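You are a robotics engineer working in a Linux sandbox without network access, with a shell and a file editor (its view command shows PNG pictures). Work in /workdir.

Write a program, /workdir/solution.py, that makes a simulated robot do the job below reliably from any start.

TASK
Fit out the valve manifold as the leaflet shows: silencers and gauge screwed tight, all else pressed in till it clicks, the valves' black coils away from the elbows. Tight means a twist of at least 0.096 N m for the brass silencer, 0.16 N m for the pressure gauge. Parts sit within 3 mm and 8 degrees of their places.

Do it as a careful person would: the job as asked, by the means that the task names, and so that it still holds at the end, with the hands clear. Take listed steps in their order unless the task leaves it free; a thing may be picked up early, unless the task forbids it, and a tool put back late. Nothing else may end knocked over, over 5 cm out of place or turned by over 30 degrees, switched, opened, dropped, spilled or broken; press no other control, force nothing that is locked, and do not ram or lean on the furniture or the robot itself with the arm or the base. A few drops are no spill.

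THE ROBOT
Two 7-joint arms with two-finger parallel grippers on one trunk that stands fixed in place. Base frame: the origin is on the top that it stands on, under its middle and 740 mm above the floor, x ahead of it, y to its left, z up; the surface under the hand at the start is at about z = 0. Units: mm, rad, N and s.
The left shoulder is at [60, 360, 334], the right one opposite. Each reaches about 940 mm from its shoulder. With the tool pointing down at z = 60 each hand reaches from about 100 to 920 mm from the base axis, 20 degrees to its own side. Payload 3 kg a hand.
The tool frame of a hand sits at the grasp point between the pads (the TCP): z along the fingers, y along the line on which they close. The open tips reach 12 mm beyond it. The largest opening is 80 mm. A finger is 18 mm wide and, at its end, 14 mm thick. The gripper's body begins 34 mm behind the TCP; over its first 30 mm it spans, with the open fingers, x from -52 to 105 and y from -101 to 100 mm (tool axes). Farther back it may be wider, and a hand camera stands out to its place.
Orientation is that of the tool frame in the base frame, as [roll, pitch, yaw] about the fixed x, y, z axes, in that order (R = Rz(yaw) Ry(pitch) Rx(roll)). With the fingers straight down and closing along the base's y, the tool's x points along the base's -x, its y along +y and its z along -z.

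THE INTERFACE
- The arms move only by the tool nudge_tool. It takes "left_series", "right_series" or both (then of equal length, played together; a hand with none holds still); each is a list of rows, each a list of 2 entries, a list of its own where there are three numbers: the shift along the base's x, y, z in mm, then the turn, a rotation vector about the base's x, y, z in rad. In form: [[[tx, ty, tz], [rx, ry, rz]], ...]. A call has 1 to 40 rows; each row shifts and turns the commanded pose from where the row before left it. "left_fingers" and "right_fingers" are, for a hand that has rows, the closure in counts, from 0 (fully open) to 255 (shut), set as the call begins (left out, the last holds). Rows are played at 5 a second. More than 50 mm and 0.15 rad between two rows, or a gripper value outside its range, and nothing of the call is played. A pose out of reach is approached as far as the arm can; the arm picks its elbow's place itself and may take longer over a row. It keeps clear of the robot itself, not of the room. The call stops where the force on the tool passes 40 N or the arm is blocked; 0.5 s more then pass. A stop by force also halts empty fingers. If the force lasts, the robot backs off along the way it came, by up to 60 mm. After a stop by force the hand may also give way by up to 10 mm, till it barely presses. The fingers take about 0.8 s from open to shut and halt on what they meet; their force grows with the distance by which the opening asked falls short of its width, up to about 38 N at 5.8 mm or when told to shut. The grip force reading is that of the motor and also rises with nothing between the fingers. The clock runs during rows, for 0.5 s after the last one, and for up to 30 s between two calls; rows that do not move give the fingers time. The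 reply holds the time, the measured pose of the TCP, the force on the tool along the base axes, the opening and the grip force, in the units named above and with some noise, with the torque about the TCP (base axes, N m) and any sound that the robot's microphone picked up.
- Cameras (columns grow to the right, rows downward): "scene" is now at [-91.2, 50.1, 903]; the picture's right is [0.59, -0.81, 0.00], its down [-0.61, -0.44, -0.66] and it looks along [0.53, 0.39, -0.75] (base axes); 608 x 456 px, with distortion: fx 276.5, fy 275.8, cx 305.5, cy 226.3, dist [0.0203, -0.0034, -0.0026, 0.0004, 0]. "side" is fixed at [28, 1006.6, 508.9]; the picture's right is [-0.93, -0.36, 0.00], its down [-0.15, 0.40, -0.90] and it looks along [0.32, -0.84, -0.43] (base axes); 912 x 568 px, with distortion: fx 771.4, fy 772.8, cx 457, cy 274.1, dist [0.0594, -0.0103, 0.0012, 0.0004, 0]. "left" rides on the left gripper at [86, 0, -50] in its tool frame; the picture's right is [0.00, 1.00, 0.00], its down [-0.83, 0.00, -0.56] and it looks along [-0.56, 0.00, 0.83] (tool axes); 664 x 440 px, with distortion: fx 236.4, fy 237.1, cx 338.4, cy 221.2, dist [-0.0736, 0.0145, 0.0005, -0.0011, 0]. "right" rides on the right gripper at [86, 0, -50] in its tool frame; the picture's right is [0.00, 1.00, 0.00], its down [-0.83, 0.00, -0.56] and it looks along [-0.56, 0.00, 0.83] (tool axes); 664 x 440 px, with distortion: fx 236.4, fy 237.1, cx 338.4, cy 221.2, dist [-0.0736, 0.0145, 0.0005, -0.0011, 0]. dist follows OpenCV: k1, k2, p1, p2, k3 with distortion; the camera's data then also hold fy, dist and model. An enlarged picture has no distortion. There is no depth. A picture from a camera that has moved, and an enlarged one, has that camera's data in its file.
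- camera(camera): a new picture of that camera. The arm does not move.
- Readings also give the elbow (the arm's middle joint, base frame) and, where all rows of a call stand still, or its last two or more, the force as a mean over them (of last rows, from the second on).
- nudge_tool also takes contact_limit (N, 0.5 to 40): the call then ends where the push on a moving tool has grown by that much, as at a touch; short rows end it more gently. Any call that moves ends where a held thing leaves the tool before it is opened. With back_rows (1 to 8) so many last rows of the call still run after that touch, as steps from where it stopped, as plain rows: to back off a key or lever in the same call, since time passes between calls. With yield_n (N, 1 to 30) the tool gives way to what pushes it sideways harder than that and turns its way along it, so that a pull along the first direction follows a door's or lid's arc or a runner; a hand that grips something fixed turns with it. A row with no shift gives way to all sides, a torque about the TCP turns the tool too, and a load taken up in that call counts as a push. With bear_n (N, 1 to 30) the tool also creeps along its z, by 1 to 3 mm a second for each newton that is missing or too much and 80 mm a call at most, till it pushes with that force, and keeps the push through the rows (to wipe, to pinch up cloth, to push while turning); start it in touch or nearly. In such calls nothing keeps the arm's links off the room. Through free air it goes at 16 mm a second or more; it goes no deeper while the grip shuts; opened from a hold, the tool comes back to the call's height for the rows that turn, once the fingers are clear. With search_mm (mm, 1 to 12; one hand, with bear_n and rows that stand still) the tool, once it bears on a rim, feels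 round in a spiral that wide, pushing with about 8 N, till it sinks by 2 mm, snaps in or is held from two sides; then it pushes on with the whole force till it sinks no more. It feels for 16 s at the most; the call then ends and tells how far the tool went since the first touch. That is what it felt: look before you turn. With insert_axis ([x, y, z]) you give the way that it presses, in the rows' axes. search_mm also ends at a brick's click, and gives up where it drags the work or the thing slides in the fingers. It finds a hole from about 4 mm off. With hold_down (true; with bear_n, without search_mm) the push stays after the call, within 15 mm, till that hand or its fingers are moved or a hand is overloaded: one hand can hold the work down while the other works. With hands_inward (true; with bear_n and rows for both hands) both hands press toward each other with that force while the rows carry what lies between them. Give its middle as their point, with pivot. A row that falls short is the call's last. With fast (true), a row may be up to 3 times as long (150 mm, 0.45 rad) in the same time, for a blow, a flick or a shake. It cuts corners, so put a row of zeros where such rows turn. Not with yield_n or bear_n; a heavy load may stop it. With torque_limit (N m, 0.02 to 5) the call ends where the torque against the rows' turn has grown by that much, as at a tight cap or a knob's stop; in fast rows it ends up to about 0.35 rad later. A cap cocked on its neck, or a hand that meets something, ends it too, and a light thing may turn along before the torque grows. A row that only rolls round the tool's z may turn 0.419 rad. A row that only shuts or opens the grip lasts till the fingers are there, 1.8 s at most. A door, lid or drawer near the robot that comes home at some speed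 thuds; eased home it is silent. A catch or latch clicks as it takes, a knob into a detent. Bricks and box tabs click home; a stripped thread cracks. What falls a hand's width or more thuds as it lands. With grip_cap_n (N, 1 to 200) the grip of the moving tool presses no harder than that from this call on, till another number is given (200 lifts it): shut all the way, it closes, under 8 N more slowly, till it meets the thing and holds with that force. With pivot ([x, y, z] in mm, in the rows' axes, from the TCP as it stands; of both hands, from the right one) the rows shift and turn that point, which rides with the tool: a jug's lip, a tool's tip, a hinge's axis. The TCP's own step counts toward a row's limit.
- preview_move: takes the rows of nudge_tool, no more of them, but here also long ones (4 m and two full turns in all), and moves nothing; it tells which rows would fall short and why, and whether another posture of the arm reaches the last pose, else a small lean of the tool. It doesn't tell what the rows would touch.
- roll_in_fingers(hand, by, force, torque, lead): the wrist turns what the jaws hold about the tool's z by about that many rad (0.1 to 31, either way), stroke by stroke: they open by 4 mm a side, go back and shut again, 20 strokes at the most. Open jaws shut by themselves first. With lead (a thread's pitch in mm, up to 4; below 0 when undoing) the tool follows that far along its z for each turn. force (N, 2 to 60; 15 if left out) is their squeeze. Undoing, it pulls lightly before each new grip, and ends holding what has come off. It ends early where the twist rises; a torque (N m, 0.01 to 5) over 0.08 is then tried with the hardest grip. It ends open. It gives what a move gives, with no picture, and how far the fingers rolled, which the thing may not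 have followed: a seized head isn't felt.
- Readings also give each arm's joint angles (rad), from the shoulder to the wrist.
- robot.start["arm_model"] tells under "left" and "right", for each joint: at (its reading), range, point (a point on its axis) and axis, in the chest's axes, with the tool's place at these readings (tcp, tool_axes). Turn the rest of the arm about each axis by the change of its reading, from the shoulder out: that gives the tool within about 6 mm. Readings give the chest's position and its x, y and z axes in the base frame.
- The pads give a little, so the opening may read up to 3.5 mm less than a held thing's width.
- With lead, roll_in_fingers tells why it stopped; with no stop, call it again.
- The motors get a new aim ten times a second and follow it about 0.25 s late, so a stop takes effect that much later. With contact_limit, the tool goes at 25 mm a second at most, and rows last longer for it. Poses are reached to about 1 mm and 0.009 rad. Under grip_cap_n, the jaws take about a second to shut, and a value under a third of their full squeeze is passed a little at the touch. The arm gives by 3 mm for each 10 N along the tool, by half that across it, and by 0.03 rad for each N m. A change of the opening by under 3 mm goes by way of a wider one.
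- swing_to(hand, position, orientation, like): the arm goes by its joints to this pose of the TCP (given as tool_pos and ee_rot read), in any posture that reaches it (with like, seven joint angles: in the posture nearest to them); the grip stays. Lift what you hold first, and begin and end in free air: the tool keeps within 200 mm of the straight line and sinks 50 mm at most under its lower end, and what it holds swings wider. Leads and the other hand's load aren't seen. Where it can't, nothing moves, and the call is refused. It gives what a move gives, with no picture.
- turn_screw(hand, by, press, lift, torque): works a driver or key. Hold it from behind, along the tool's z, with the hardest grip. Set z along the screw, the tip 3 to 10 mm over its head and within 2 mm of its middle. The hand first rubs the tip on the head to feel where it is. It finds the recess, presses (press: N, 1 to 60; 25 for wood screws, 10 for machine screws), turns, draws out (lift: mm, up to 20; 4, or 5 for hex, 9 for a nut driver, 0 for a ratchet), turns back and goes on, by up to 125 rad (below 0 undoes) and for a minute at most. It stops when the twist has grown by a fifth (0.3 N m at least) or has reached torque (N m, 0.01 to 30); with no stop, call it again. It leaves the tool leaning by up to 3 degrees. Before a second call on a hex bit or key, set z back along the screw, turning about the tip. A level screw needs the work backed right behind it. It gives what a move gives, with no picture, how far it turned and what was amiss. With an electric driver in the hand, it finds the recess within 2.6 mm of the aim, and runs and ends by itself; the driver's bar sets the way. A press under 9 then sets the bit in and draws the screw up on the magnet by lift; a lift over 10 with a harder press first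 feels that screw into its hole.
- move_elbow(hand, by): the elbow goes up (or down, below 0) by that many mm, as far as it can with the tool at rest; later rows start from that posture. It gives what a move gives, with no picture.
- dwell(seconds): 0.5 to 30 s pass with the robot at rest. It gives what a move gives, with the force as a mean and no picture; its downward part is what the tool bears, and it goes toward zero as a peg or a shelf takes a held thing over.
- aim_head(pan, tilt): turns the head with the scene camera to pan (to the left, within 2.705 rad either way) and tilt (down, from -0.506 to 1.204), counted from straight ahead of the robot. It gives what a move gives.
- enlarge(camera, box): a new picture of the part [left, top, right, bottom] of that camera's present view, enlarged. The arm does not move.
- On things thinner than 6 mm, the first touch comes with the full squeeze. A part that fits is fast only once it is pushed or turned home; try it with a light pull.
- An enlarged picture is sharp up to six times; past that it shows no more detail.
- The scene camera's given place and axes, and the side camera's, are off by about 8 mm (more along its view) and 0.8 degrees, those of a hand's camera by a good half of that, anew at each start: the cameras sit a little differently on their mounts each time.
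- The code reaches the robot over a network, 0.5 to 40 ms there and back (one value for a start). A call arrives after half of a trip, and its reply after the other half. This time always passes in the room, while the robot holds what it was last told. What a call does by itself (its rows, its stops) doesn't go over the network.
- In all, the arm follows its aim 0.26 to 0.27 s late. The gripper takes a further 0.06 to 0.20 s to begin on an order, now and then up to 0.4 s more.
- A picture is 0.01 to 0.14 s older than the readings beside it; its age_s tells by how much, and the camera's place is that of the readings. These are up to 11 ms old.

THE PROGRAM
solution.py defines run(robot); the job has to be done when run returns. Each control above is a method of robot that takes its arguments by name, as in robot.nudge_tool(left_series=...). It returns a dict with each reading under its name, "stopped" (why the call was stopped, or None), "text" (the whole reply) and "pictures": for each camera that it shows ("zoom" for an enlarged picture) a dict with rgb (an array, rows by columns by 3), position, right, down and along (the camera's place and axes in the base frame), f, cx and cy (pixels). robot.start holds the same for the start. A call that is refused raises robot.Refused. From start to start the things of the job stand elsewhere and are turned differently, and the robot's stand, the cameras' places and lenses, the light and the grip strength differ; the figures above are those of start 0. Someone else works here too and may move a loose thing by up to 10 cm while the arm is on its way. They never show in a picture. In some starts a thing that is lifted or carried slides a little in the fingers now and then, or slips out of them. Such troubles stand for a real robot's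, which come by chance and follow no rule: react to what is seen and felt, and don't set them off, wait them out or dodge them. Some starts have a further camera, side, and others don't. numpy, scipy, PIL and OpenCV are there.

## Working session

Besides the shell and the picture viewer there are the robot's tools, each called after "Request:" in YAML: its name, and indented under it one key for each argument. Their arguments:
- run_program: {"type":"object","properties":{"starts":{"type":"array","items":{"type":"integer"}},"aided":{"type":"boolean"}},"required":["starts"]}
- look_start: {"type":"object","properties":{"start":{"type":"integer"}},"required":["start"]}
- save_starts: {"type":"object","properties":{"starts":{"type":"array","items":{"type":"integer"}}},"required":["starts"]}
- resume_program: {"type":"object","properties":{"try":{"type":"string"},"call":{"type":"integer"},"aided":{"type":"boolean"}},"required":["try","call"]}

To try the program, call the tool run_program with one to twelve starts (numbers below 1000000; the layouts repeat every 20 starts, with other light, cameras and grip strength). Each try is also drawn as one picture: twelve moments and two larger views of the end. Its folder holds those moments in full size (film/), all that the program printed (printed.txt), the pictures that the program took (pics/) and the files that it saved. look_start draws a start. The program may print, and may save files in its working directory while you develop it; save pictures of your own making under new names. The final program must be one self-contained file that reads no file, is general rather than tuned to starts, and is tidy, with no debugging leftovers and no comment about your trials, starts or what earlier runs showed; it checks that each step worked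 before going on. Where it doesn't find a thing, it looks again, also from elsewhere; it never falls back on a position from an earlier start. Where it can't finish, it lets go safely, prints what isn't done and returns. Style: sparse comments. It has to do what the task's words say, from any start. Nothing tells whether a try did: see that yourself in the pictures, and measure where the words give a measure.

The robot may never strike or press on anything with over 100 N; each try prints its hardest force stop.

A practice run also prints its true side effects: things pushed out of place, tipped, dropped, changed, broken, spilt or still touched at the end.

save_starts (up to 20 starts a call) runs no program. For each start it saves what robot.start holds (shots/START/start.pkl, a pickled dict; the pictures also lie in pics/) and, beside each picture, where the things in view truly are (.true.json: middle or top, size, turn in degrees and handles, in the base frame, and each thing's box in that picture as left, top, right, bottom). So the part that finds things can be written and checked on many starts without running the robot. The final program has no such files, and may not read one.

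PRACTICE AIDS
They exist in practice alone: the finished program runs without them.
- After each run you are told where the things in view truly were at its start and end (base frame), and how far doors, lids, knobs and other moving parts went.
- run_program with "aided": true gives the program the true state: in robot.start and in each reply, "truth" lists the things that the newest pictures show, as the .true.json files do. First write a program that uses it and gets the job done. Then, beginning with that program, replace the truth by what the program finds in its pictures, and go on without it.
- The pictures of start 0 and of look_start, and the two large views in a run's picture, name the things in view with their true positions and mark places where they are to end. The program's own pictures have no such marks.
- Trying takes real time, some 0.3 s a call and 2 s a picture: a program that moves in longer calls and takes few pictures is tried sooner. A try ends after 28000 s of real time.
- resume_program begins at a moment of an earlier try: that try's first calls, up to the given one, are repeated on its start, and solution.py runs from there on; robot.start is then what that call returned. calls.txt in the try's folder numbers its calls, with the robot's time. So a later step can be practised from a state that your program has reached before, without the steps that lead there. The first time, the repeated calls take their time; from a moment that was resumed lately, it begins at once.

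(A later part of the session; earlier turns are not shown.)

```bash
                seen = rig.sweep("right", np.array([x, y, 370]), np.array([[100, -300, 0], [600, 700, 0]]))
                views += seen
                self.plate = find_manifold(seen)
            if self.plate is not None:
                break
        else:
            raise Trouble("the manifold was not found")
        self.site = self.plate[:3, 3] * [1, 1, 0]
        self.assume(Heights().plus([(solid, pose(self.site)) for solid in WORKPLACE + UNSURVEYED]))
        holes = []
        for hand in HANDS[::-1]:
            views += self.sweeps(hand)
            holes += self.views_of_holes(hand)
            self.tones[hand] = bench_tone([view for view in views if view.hand == hand])
        self.plate, error = calibrate(holes, self.plate, rig.mounts)
        DEBUG("plate", self.plate[:3, 3], error)  # DEV
        if error > 1:
            raise Trouble("the cameras could not be calibrated on the manifold")
        self.survey(views)

    def sweeps(self, hand, shift=(0, 0)):
        self.rig.park(OTHER[hand])
        TAG[0] = "sweep"  # DEV
        views = []
        for spot in SWEEPS[hand]:
            with contextlib.suppress(Trouble):
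                views += self.rig.sweep(hand, self.site + np.r_[np.add(spot, shift), 360], self.site + REGION)
        return views

    def views_of_holes(self, hand):
        TAG[0] = "cal"  # DEV
        views = []
        for k, (azimuth, far, y) in enumerate(((0, 300, 0), (60, 170, -20), (110, 300, 0), (180, 170, -10),
                                               (250, 300, 0), (300, 170, 20))):
            point = self.plate[:3, 3] + y * Y
            eyes = np.array([point + direction(azimuth + off, tilt) * far
                             for off in (0, 25, -25, 50, -50) for tilt in ((30, 20) if k % 3 else (5, 15))])
            with contextlib.suppress(Trouble):
                views.append(self.rig.look(hand, point, eyes, far * 0.95, np.arange(10) / 4, (15, 0, -15)[k % 3]))
        return views

    def survey(self, views):
        """Finds the leaflets, the holders, the parts that are loose and whatever else is in the way."""
        self.parts = [part for part in self.parts if part.hole is not None]
        self.fixed = [(MANIFOLD, self.plate)] + [(solid, pose(self.site)) for solid in WORKPLACE]
        self.fixed += [(PEDESTAL, pose(arm.shoulder * [1, 1, 0])) for arm in self.rig.arms.values()]
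        sights = [self.sight(view) for view in views]
        for solid, region in [(LEAFLET, LEAFLET_REGION)] * 2 + [(HOLDER, REGION)] * 2:
            self.fixed.append((PRINTED if solid is LEAFLET else solid, find_fixture(solid, sights, self.site + region)))
            for sight in sights:
                sight.add(*self.fixed[-1])
        self.ground = Heights().plus(self.fixed[:1] + self.fixed[-2:])
        known = Heights().plus(self.fixed + [(UNSURVEYED[0], pose(self.site))])
        self.assume(Heights(np.maximum(known.grid, 62)))
        self.gather(sights, self.site + REGION)
        others, self.bare = clutter([self.sight(view) for view in views], self.site + REGION)
        self.assume(Heights(np.maximum(known.grid, others.grid)))

    # ---- parts

    def gather(self, sights, region):
        """Searches the pictures for the missing parts and has a close look at each likely one."""
        hints = {}
        for kind in filter(self.missing, KINDS):
            found = search(kind, sights, region, self.ground, self.missing(kind))
            DEBUG(" hints", kind.name, [(kind.centre(T).round(), round(m, 2)) for T, m in found[:4]])  # DEV
            hints[kind] = [T for T, merit in found if merit > 0.4][:self.missing(kind) + 3]
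            for T, sight in itertools.product(hints[kind][:self.missing(kind)], sights):
                sight.add(kind, T)
        while guesses := [Part(kind, hints[kind].pop(0)) for kind in hints
                          for _ in range(min(self.missing(kind), len(hints[kind])))]:
            self.parts += guesses
            for part in sorted(guesses, key=lambda part: -part.pose[1, 3]):
                self.inspect(part)

    def hands_for(self, point):
        """Both hands, first the one that gets to a point more easily."""
        def effort(hand):
            far = np.linalg.norm((point - self.rig.arms[hand].shoulder)[:2])
            return max(abs(far - 520), 170) + 30 * (self.rig.tool(hand)[2, 3] > 380)
        return sorted(HANDS, key=effort)

    def close_view(self, part, earlier):
        """A picture of a part from a side that shows it well and that no earlier picture was taken from."""
        centre = part.kind.centre(part.pose)
        ways = np.array([direction(azimuth, tilt) for azimuth in range(0, 360, 30) for tilt in (20, 35)])
        lines = apply(part.pose, part.kind.skin[::4])[:, None] + ways[:, None, None] * np.arange(4, 120, 4)[:, None]
        costs = np.tile([0.4, 0], 12) + 5 * (self.base.plus(self.things([part])).headroom(lines) < 0).mean(1)
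        for view in earlier:
            costs += 10 * np.maximum(ways @ unit(view.pose[:3, 3] - centre) - 0.7, 0)
        for hand in self.hands_for(centre):
            with contextlib.suppress(Trouble):
                self.rig.park(OTHER[hand])
                return self.rig.look(hand, centre, centre + ways * 210, 170, costs)
        raise Trouble(f"no hand can look at the {part.kind.name}")

    def inspect(self, part):
        """Measures a loose part from close by; it is forgotten if it isn't there."""
        TAG[0] = "near"  # DEV
        kind, views = part.kind, [self.close_view(part, [])]
        for enough in (1.25, 0.95):
            views.append(self.close_view(part, views))
            sights = [self.sight(view, [part]) for view in views]
            spot = apply(part.pose, kind.corners[0]).mean(0)
            T = max(examine(kind, 0, spot, sights, self.ground, 5), mark(kind, part.pose, sights, self.ground),
                    key=lambda f: f[1])[0]
            part.pose, merit = polish(kind, T, sights, self.ground)
            if merit < 0.75 or merit > enough + 0.25 * (part.pose[2, 2] < 0.99 and len(views) < 3):
                break
        DEBUG(" seen", describe(kind, part.pose), merit, len(views))  # DEV
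        if merit < 0.95:
            self.parts.remove(part)
        self.update()
        return part in self.parts

    def look_round(self, point):
        """Looks for the missing parts round a point, and notices the parts there that have been moved."""
        TAG[0] = "round"  # DEV
        hand, views = self.hands_for(point)[0], []
        region = np.clip(point + [[-150], [150]], *(self.site + REGION))
        self.rig.park(OTHER[hand])
        for shift in ([40, -70], [-60, 0], [40, 70]):
            with contextlib.suppress(Trouble):
                views += self.rig.sweep(hand, np.r_[np.minimum(region.mean(0)[:2] + shift, self.site[:2] + 220), 350], region)
        for part in self.loose():
            centre = part.kind.centre(part.pose)
            near = [self.sight(view, [part]) for view in views if view.shows(view.project(centre), 20)]
            if len(near) > 1 and mark(part.kind, part.pose, near, stiffness=(3,) * 6)[1] < 0.7:
                self.parts.remove(part)
        self.gather([self.sight(view) for view in views], region)

    def complete(self, kind):
        """Looks all over the bench again, from other places each time, till a loose part of a kind is known."""
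        for _ in range(3):
            if not self.loose(kind):
                self.survey([view for hand in HANDS for view in self.sweeps(hand, RNG.uniform(-50, 30, 2))])
        if not self.loose(kind):
            raise Hopeless(f"no {kind.name} is to be found")
E
python - <<'E'
s=open('/workdir/src/db_world.py').read()
a=s.index('FIXTURES = '); b=s.index('class Heights')
s=s[:a]+'''REGION = np.array([[-130, -400, 0], [345, 322, 0]])
LEAFLET_REGION = np.array([[150, -650, 0], [300, 150, 0]])
SWEEPS = {"right": ((190, -80), (30, -90), (200, -300), (20, -290)), "left": ((200, 100), (220, 300), (60, 270))}
# What the arms keep out of till they have seen it: first by distance from the robot, then round the manifold.
UNSEEN = (100, 110), (540, 200), (620, 270), (690, 900)
UNSURVEYED = [slab([-130, -900, 0], [450, -400, 63]), slab([-130, -400, 0], [450, 330, 63]),
              Solid(("robot", LEAFLET.hull * [1, 2.5, 1] + [228, -265, 0]))]
PRINTED = Solid(("robot", LEAFLET.hull))


'''+s[b:]
open('/workdir/src/db_world.py','w').write(s)
s=open('/workdir/src/a_geo.py').read()
s=s.replace("import functools\n","import collections\nimport contextlib\nimport functools\n")
s=s.replace('''may try again."""
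''','''may try again."""


class Hopeless(Exception):
    """The job cannot be finished."""
''')
open('/workdir/src/a_geo.py','w').write(s)
E
cat > src/h_plan.py <<'E'


# ---------------------------------------------------------------- ways to take a part, pass it on and put it in

# A grip is the tool's pose in the part's frame, with the width between the pads.
Grip = collections.namedtuple("Grip", "pose width")
# A path leads from the pose that the posture q gives down to the work.
Visit = collections.namedtuple("Visit", "cost hand grip opening path q", defaults=(None,) * 5)
NO_WAY = Visit(np.inf)


def tilt_of(poses):
    return np.degrees(np.arccos(np.clip(-poses[..., 2, 2], -1, 1)))


def drawn_back(T, by):
    return T @ pose(np.multiply.outer(by, -Z))


def grips(kind, T, steepest):
    """The grips that take a part at T from above, each with a cost."""
    up = T[2, :3]
    level = np.degrees(np.arctan2(*(up if abs(up[2]) < 0.99 else T[0, :3])[1::-1]))
    surface = np.vstack([kind.hull, kind.looks[0][~kind.looks[2]][::25]])
    found = []
    for axis, low, high, extra in kind.holds:
        middle, size = np.add(low, high) / 2, np.subtract(high, low)
        if axis is None:
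            yaws = [level + a for a in range(0, 360, 15)] + [0, 180] * (kind.repeat == 360)
            frames, width = [turn(Z, yaw) for yaw in yaws], size[0]
            contacts = middle + np.outer(np.arange(0.5, size[2]) - size[2] / 2, Z)
        else:
            frames = [np.array([np.roll(axis, 1), way, np.cross(np.roll(axis, 1), way)]).T for way in (axis, -axis)]
            width = size @ axis
            contacts = middle + np.array(list(itertools.product(*(
                np.arange(1, s, 2) - s / 2 if across else [0] for s, across in zip(size, axis == 0)))))
        for R in (frame @ turn(Y, angle) for frame in frames for angle in range(0, 360, 15)):
            if -up @ R[:, 2] < np.cos(np.radians(steepest)) or abs(up @ R[:, 1]) > 0.55:
                continue
            x, _, z = ((contacts - middle) @ R).T
            steps = np.arange(-5, 6) * (2.5 if axis is None else 6)
            tcp = np.array(list(itertools.product(steps[np.abs(steps) < np.abs(x).max() + 6], [0], z.min() - 12
                                                  + np.array([4.3, 5.5, 7, 9, 11, 14, 17, 20, 24]))))
            dx, dz = x - tcp[:, :1], z - tcp[:, 2:]
            pads = (np.abs(dx) < 9) & (dz > -6) & (dz < 12)
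            count = np.maximum(pads.sum(1), 1)
            span = count if axis is None else 2 * np.sqrt(count)
            off = np.abs((dx * pads).sum(1)) / count, np.abs(((dz - 3) * pads).sum(1)) / count
            points = (surface - middle) @ R
            wide = points[np.abs(points[:, 1]) > width / 2 + 0.3] - tcp[:, None]
            free = ~((np.abs(wide[..., 0]) < 10.5) & (wide[..., 2] < 13.5)).any(1) & (points[:, 2].min() - tcp[:, 2] > -30)
            places = middle + tcp @ R.T
            costs = (extra + 2.5 * np.maximum(1 - span / 15, 0) + 0.12 * off[0] + 0.08 * off[1]
                     + 0.04 * np.abs((places - kind.middle) @ R[:, 0]) * (axis is not None))
            for k in np.flatnonzero(free & (span > (5.5 if axis is None else 9)) & (off[0] < 5.8) & (off[1] < 5.5)):
                found.append((costs[k], Grip(pose(places[k], R), width)))
    return found


@functools.lru_cache(maxsize=None)
def hand_points(opening):
    return (box_skin(fingers(opening), 3).astype(np.float32),
            np.vstack([box_skin(PALM[[0, 1, 3, 4]], 8), box_skin(PALM[[2, 5, 6, 7]], 16)]).astype(np.float32))


def hands_gap(A, width, B, opening, spacing):
    """The least distance between a hand at A and one that comes straight up to any of the poses B."""
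    stations = drawn_back((inverse(A) @ B)[..., None, :, :], np.array([0, 12, 35])).astype(np.float32)
    points = hand_skin(round(opening), spacing) if spacing else box_skin(fingers(opening)[::3], 9)
    return box_distance(apply(stations, points), np.vstack([PALM, fingers(width)]) if spacing else fingers(width)).min(-1)


def pass_gap(held, taken, spacing):
    """The least distance between the hands while one takes over and the other draws back."""
    return np.minimum(hands_gap(held.pose, held.width, taken.pose, taken.width + 9, spacing),
                      hands_gap(taken.pose, taken.width, held.pose, held.width + 9, spacing))


class Planner:
    """Plans for one part among all the rest. What is given as gone or as added is only supposed to be so."""

    def __init__(self, world, part, hole=None, gone=(), added=()):
        self.world, self.rig, self.part, self.kind, self.hole = world, world.rig, part, part.kind, hole
        self.heights = world.base.plus(world.things([part, *gone]) + list(added))
        self.maps = {by: self.heights.widened(by) for by in (2, 3, 5, 9)}
        self.known = {}

    def remember(self, key, work):
        if key not in self.known:
            self.known[key] = work()
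        return self.known[key]

    def tightness(self, poses, opening):
        """A cost for how near a hand at each of the poses is to things; infinite where it would touch."""
        tips, palm = hand_points(round(opening * 2) / 2)
        poses, costs = poses.astype(np.float32), np.zeros(len(poses))
        for points, grades in ((tips[::7], [(2, 1.3, np.inf)]), (palm, [(5, 2, np.inf), (9, 5, 1.5)]),
                               (tips, [(2, 1.3, np.inf), (3, 1.3, 1.5), (5, 1.3, 1)])):
            open_still = np.isfinite(costs)
            placed = apply(poses[open_still], points)
            for by, above, cost in grades:
                costs[open_still] += np.where(self.maps[by].headroom(placed) < above, cost, 0)
        return costs

    def openings(self, poses, widths, margins):
        """For each pose the least cost, and the opening that has it."""
        costs = np.full((len(margins), len(poses)), np.inf)
        for (k, (margin, cost)), width in itertools.product(enumerate(margins), set(widths)):
            which = (widths == width) & (costs.min(0) > cost)
            costs[k, which] = cost + self.tightness(poses[which], width + margin)
        return costs.min(0), widths + np.array(margins)[costs.argmin(0), 0]

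    def visit(self, cost, hand, grip, opening, T, loaded):
        """How a hand gets to T, coming down in the plane of its pads."""
        above = shifted(T, 35 * unit(Z - T[2, 1] * T[:3, 1] * (not loaded)))
        load = apply(inverse(grip.pose), self.kind.skin[:None if loaded else 0])
        path = [shifted(above, max(self.rig.too_low(above, opening, load), 12) * Z), above, T]
        key = hand, loaded, (T[:3, :3] * 12).round().astype(int).tobytes(), (T[:3, 3] // 25).tobytes()
        effort, q = self.remember(key, lambda: self.rig.reach(hand, path))
        return Visit(cost + 0.6 * effort, hand, grip, opening, path, q)

    # ---- taking

    def picks(self):
        """Grips with room for the fingers, each with its cost and opening, the cheapest first."""
        costs, found = zip(*grips(self.kind, self.part.pose, 47) or [(np.inf, Grip(np.eye(4), 0))])
        poses = self.part.pose @ np.array([grip.pose for grip in found])
        tight, openings = self.openings(poses, np.array([grip.width for grip in found]), ((13, 0), (8, 0.5), (5, 1.8)))
        costs = costs + tight + 0.03 * tilt_of(poses) + 4 * np.abs(poses[:, 2, 1])
        chosen, counts = [], collections.Counter()
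        for k in np.argsort(costs)[:np.isfinite(costs).sum()]:
            T, key = poses[k], poses[k, :3, :3].round(1).tobytes()
            if abs(T[2, 1]) > 0.05:
                stations = shifted(T, np.outer([8, 18, 35], unit(Z - T[2, 1] * T[:3, 1])))
                if np.isinf(self.tightness(stations, openings[k])).any():
                    continue
            counts[key] += 1
            if counts[key] <= (2 if self.part.pose[2, 2] > 0.9 else 12):
                chosen.append((costs[k], found[k], openings[k]))
        return chosen

    def plan(self, onward):
        """The best way to take the part, given the cost of going on from each hand and grip."""
        best, least = NO_WAY, np.inf
        for cost, grip, opening in self.picks()[:250]:
            if cost + 0.8 * least > best.cost:
                break
            for hand in HANDS:
                visit = self.visit(cost, hand, grip, opening, self.part.pose @ grip.pose, False)
                if visit.cost < best.cost:
                    total = visit.cost + onward(hand, grip)
                    least = min(least, total - cost)
                    best = min(best, visit._replace(cost=total), key=lambda v: v.cost)
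        return best

    # ---- putting in

    def screwing(self):
        """The grip for screwing the part in, at every yaw."""
        body = self.kind.corners[0]
        return [Grip(pose((body[:, 2].max() - 7) * Z, pointing_down(yaw)), 2 * body[:, 0].max())
                for yaw in range(0, 360, 15)]

    def seating(self, hand, grip):
        """How a hand puts the part into its hole."""
        if tilt_of(grip.pose) > 32:
            return NO_WAY
        seat, G = self.world.seat(self.hole), grip.pose
        if self.kind.repeat < 360:
            G = pose(R=turn(Z, -np.degrees(np.arctan2(G[1, 1], G[0, 1])))) @ G
            poses = seat @ pose(R=np.array([turn(Z, yaw) for yaw in range(0, 360, 15)])) @ G
        else:
            poses = (seat @ G)[None]

        def best():
            costs, openings = self.openings(poses, np.full(len(poses), grip.width), ((9, 0), (4.5, 0.5)))
            askew = tilt_of(G) > 4 or np.hypot(*G[:2, 3]) > 1.5
            costs += 0.04 * tilt_of(G) + 2.5 * (askew and self.kind.torque > 0)
            visit = NO_WAY
            for k in np.argsort(costs):
                if costs[k] < visit.cost:
                    visit = min(visit, self.visit(costs[k], hand, Grip(G, grip.width), openings[k], poses[k], True),
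                                key=lambda v: v.cost)
            return visit

        return self.remember(("seat", hand, grip.width, (G * 4).round().astype(int).tobytes()), best)

    def takings(self, hand):
        """The grips with which a hand can put the part in, with their costs."""
        def work():
            found, counts = [], collections.Counter()
            for cost, grip in sorted(grips(self.kind, self.world.seat(self.hole), 32), key=lambda g: g[0]):
                if self.kind.repeat == 360 or grip.pose[1, 1] > 0.999:
                    key = grip.pose[:3, :3].round(1).tobytes()
                    counts[key] += 1
                    if counts[key] <= 20:
                        found.append((cost + self.seating(hand, grip).cost, grip))
            return sorted((f for f in found if np.isfinite(f[0])), key=lambda f: f[0])

        return self.remember(("takings", hand), work)

    def passing(self, hand, held):
        """The grip with which the other hand takes the part over, and the cost of that and of putting it in."""
        options = self.takings(OTHER[hand])
        if self.kind.repeat < 360:
            yaw = np.degrees(np.arctan2(held.pose[1, 1], held.pose[0, 1]))
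            options = [(cost, Grip(pose(R=turn(Z, yaw + a)) @ grip.pose, grip.width))
                       for cost, grip in options[:25] for a in range(0, 360, 30)]
        options = [(cost, grip) for cost, grip in options if grip.pose[:3, 2] @ held.pose[:3, 2] < 0.4]
        gaps = np.zeros(len(options))
        for width in {grip.width for _, grip in options}:
            which = [k for k, (_, grip) in enumerate(options) if grip.width == width]
            gaps[which] = pass_gap(held, Grip(np.array([options[k][1].pose for k in which]), width), 0)
        ranked = sorted(((cost + 0.4 * max(5 - free, 0), grip) for (cost, grip), free in zip(options, gaps)
                         if free > 2.2), key=lambda option: option[0])
        for cost, grip in ranked[:30]:
            if pass_gap(held, grip, 20) > 2.2 and pass_gap(held, grip, 4) > 2.2:
                return Visit(cost + 3, OTHER[hand], grip)
        return NO_WAY

    def meeting(self, giver, held, taken):
        """Where the hands meet: the giver's visit and the taker's."""
        taker = OTHER[giver]
        left, right = (grip.pose for grip in ((held, taken) if giver == "left" else (taken, held)))
        across = unit(right[:3, 2] - left[:3, 2])
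        up = -left[:3, 2] - right[:3, 2] + 0.05 * left[:3, 0]
        ahead = unit(np.cross(across, up))
        square = np.array([ahead, across, np.cross(ahead, across)])
        options = []
        for x, y, z, yaw, pitch in itertools.product((330, 400), (-60, 60), (150, 220), (0, 35, -35), range(0, 360, 30)):
            R = turn(Z, yaw) @ turn(Y, pitch) @ square
            T = pose([x, y, z] - R @ self.kind.middle, R)
            tilts = tilt_of(T @ np.array([held.pose, taken.pose]))
            if tilts.max() < 100:
                options.append((z / 80 + abs(yaw) / 70 + tilts.sum() / 90 + RNG.random() * 0.5, T))
        best, load = (NO_WAY, NO_WAY), apply(inverse(held.pose), self.kind.skin)
        for cost, T in sorted(options, key=lambda option: option[0]):
            give, take = drawn_back(T @ held.pose, np.array([0, 35, 70])), drawn_back(T @ taken.pose, np.array([70, 35, 0]))
            if cost + 1.5 > best[0].cost:
                break
            if self.rig.too_low(give[0], held.width, load) > -5 or self.rig.too_low(take[-1], taken.width + 9) > -5:
                continue
            effort, q = self.rig.reach(giver, give)
            if cost + effort < best[0].cost:
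                more, other_q = self.rig.reach(taker, take, q, hands_meet=True)
                if cost + effort + more < best[0].cost:
                    best = (Visit(cost + effort + more, giver, held, held.width + 9, give, q),
                            Visit(more, taker, taken, taken.width + 9, take, other_q))
        return best

    # ---- putting down

    def putting(self, hand, grip):
        """How a hand puts the part down on a bare spot that both hands reach, upright if the grip allows."""
        back = -grip.pose[:3, 2]
        if abs(back[2]) > 0.66:
            up = Z * np.sign(back[2])
        elif self.kind.holds[0][0] is None:
            up = unit(back * [1, 1, 0])
        else:
            up = np.eye(3)[np.abs(back).argmax()] * np.sign(back[np.abs(back).argmax()])
        stance = Rotation.align_vectors([Z], [up])[0].as_matrix()
        tips = apply(stance @ grip.pose[:3] @ np.eye(4), hand_points(round(grip.width + 10))[0])
        z = max(-(self.kind.hull @ up).min(), 1.6 - tips[:, 2].min())
        best = NO_WAY
        for cost, spot in self.remember("spots", self.spots):
            if cost + 0.5 > best.cost:
                break
            turns = np.array([turn(Z, yaw) @ stance for yaw in range(0, 360, 30)])
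            poses = pose(spot + z * Z - turns @ self.kind.middle * [1, 1, 0], turns) @ grip.pose
            for T, tight in zip(poses, self.tightness(poses, grip.width + 10)):
                if cost + tight < best.cost:
                    best = min(best, self.visit(cost + tight, hand, grip, grip.width + 10, T, True), key=lambda v: v.cost)
        return best

    def spots(self):
        free = ndimage.distance_transform_edt((self.heights.grid < 1) & (self.world.bare.grid > 0))[::10, ::10]
        places = np.dstack([*np.indices(free.shape) * 10 + Heights.CORNER[:, None, None], np.zeros(free.shape)])
        costs = np.where(free > self.kind.radius + 3, np.maximum(65 - free, 0) / 10, np.inf)
        for arm in self.rig.arms.values():
            costs += np.maximum(np.abs(np.linalg.norm((places - arm.shoulder)[..., :2], axis=2) - 510) - 200, 0) / 30
        costs += np.maximum(110 - np.linalg.norm(places - self.world.site - 100 * Y * np.clip(
            (places[..., 1:2] - self.world.site[1]) / 100, -1, 1), axis=2), 0) / 15
        found = []
        while len(found) < 5 and np.isfinite(costs.min()):
            spot = places.reshape(-1, 3)[costs.argmin()]
            found.append((costs.min(), spot))
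            costs[np.linalg.norm(places - spot, axis=2) < 45] = np.inf
        return found

    def onward(self, hand, grip):
        """The cost of getting the part into its hole from a grip, by the best of the three ways."""
        cost = self.seating(hand, grip).cost
        if cost > 6:
            cost = min(cost, self.passing(hand, grip).cost)
        return min(cost, 11 + 6 * self.part.moves)
E
python - <<'E'
s=open('/workdir/devlib.py').read()
a=s.index('def rough_world'); b=s.index('MAN={')
s=s[:a]+s[b:s.index('def rough2')]
s=s.replace("'opening','given'","'opening','hands'").replace("'.png',d['rgb'])","'.jpg',d['rgb'],[cv2.IMWRITE_JPEG_QUALITY,97,cv2.IMWRITE_JPEG_SAMPLING_FACTOR,cv2.IMWRITE_JPEG_SAMPLING_FACTOR_444])")
s+='''T0=time.time()
def DEBUG(*a):
    def f(x): return f"{x:.2f}" if isinstance(x,(float,np.floating)) else str(x).replace('np.float64','').replace('np.float32','').replace('array','')
    with open('debug.txt','a') as o: print(f"{time.time()-T0:.0f} #{len(LOG)}",*map(f,a),file=o)
def local(A,B,axes):
    d=difference(A,B); return np.r_[d[:3]@axes,np.degrees(d[3:]@axes)].round(1)
LONG={'blue valve':'blue valve','orange valve':'orange valve','green valve':'green valve','blanking module':'blanking module','silencer':'brass silencer','gauge':'pressure gauge','elbow':'elbow connector','plug':'stop plug'}
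def describe(kind,T):
    c=kind.centre(T)+(T[:3,0]*1.25 if kind.name=='elbow' else 0); tilt=np.degrees(np.arccos(np.clip(T[2,2],-1,1))); yaw=np.degrees(np.arctan2(T[1,0],T[0,0]))
    out=f"{kind.name} {c.round(1)} t{tilt:.1f} y{yaw:.0f}"
    ts=[t for t in (LOG[-1].get('truth') or [] if LOG else []) if t['name']==LONG[kind.name]]
    if ts:
        t=min(ts,key=lambda t:np.linalg.norm(t['centre']-c)); out+=f" ERR{(c-t['centre']).round(1)} t{t.get('tilt')} y{(t.get('yaw',0)+270)%360-180:.0f}"
    return out
'''
open('/workdir/devlib.py','w').write(s)
s=open('/workdir/load.py').read()
s=s.replace("v.mounts=mounts; out","v.mounts=mounts; v.__dict__.setdefault('hands',[(e.get('opening'),e['tool'])]); out")
s=s.replace("from mont import mont","exec(open('/workdir/devlib.py').read())\nfrom mont import mont")
open('/workdir/load.py','w').write(s)
E
cat > plan0.py <<'E'
from tru import *
class Fake:
    Refused=Exception
    def __init__(s,n): s.start=pickle.load(open(f'shots/{n%20}/start.pkl','rb'))
def world_of(s):
    rig=Rig(Fake(s)); w=World(rig); m,w.plate=pickle.load(open(f'runs/018_start{s}/cal.pkl','rb')); w.site=w.plate[:3,3]*[1,1,0]
    K={k.name:k for k in KINDS}; w.parts=[Part(K[n],T) for n,T in pickle.load(open(f'near{s}.pkl','rb'))]
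    fx=pickle.load(open(f'found{s}.pkl','rb'))[1]
    w.fixed=[(MANIFOLD,w.plate)]+[(x,pose(w.site)) for x in WORKPLACE]+[(PEDESTAL,pose(a.shoulder*[1,1,0])) for a in rig.arms.values()]+list(zip([PRINTED]*2+[HOLDER]*2,fx))
    C,B=pickle.load(open(f'clut{s}.pkl','rb')); w.bare=Heights(B)
    w.assume(Heights(np.maximum(Heights().plus(w.fixed+[(UNSURVEYED[0],pose(w.site))]).grid,C)))
    for h in HANDS:
        spot=[420,-280 if h=='right' else 640,400]; q=rig.arms[h].postures(pose(spot,pointing_down(0))[None])[1]; rig.parked[h]=q[rig.arms[h].awkwardness(q).argmin()]
    return w
if __name__=='__main__':
  for s in map(int,sys.argv[1:]):
    w=world_of(s); print('==',s,end=' ')
    for kind,hole in STEPS:
        t0=time.time(); plans=[]
        for p in w.loose(kind):
            P=Planner(w,p,hole); plans.append((P.plan(P.onward),P))
        v,P=min(plans,key=lambda x:x[0].cost); o=f"{kind.name[:3]} {v.cost:.1f}"
        if v.hand:
            o+=f"{v.hand[0]} w{v.grip.width:.0f}+{v.opening-v.grip.width:.0f} t{tilt_of(v.path[-1]):.0f}"
            a=P.seating(v.hand,v.grip); b=P.passing(v.hand,v.grip) if a.cost>6 else NO_WAY
            if min(a.cost,b.cost)>11: o+=f" PUT {P.putting(v.hand,v.grip).cost:.1f}"
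            elif b.cost<a.cost: o+=f" PASS w{b.grip.width:.0f} z{v.grip.pose[2,3]:.0f}/{b.grip.pose[2,3]:.0f} m{P.meeting(v.hand,v.grip,b.grip)[0].cost:.1f}"
        print(o+f" ({time.time()-t0:.0f}s)",end='; ',flush=True)
        P.part.pose=w.seat(hole); P.part.hole=hole; w.update()
    print()
E
sed -i 's/@pose(\[5.5,0,0\])//' det1.py; ./two.sh det4.py "20 21 22 25 28" "29 32 33 34 37" | tail -1; timeout 400 ./two.sh plan0.py "20" "22"
```

```text
37 2 5
== 20 sil 2.8l w18+13 t0 (45s); sil 3.8l w18+13 t1 (8s); gau 2.2l w42+13 t1 (55s); blu 5.2l w18+13 t30 (6s); ora 2.3l w56+13 t1 (6s); bla 2.3l w56+13 t1 (4s); gre 3.8l w56+13 t1 (8s); elb 7.0l w14+13 t0 (9s); elb inf (2s); elb inf (2s); plu 5.9l w16+13 t1 (17s); 
== 22 sil 6.6l w18+13 t16 (70s); sil 14.0l w18+8 t16 PUT 0.5 (57s); gau 7.3l w18+8 t2 PASS w42 z-2/26 m5.7 (79s); blu 13.9l w18+13 t45 PUT 1.0 (7s); ora 3.7l w56+13 t14 (6s); bla 5.3l w18+13 t15 PASS w56 z-0/15 m7.8 (13s); gre 2.7l w56+13 t15 (9s); elb 11.5r w14+13 t1 PUT 0.7 (19s); elb 6.7l w14+13 t14 (10s); elb inf (1s); plu inf (3s); 
```

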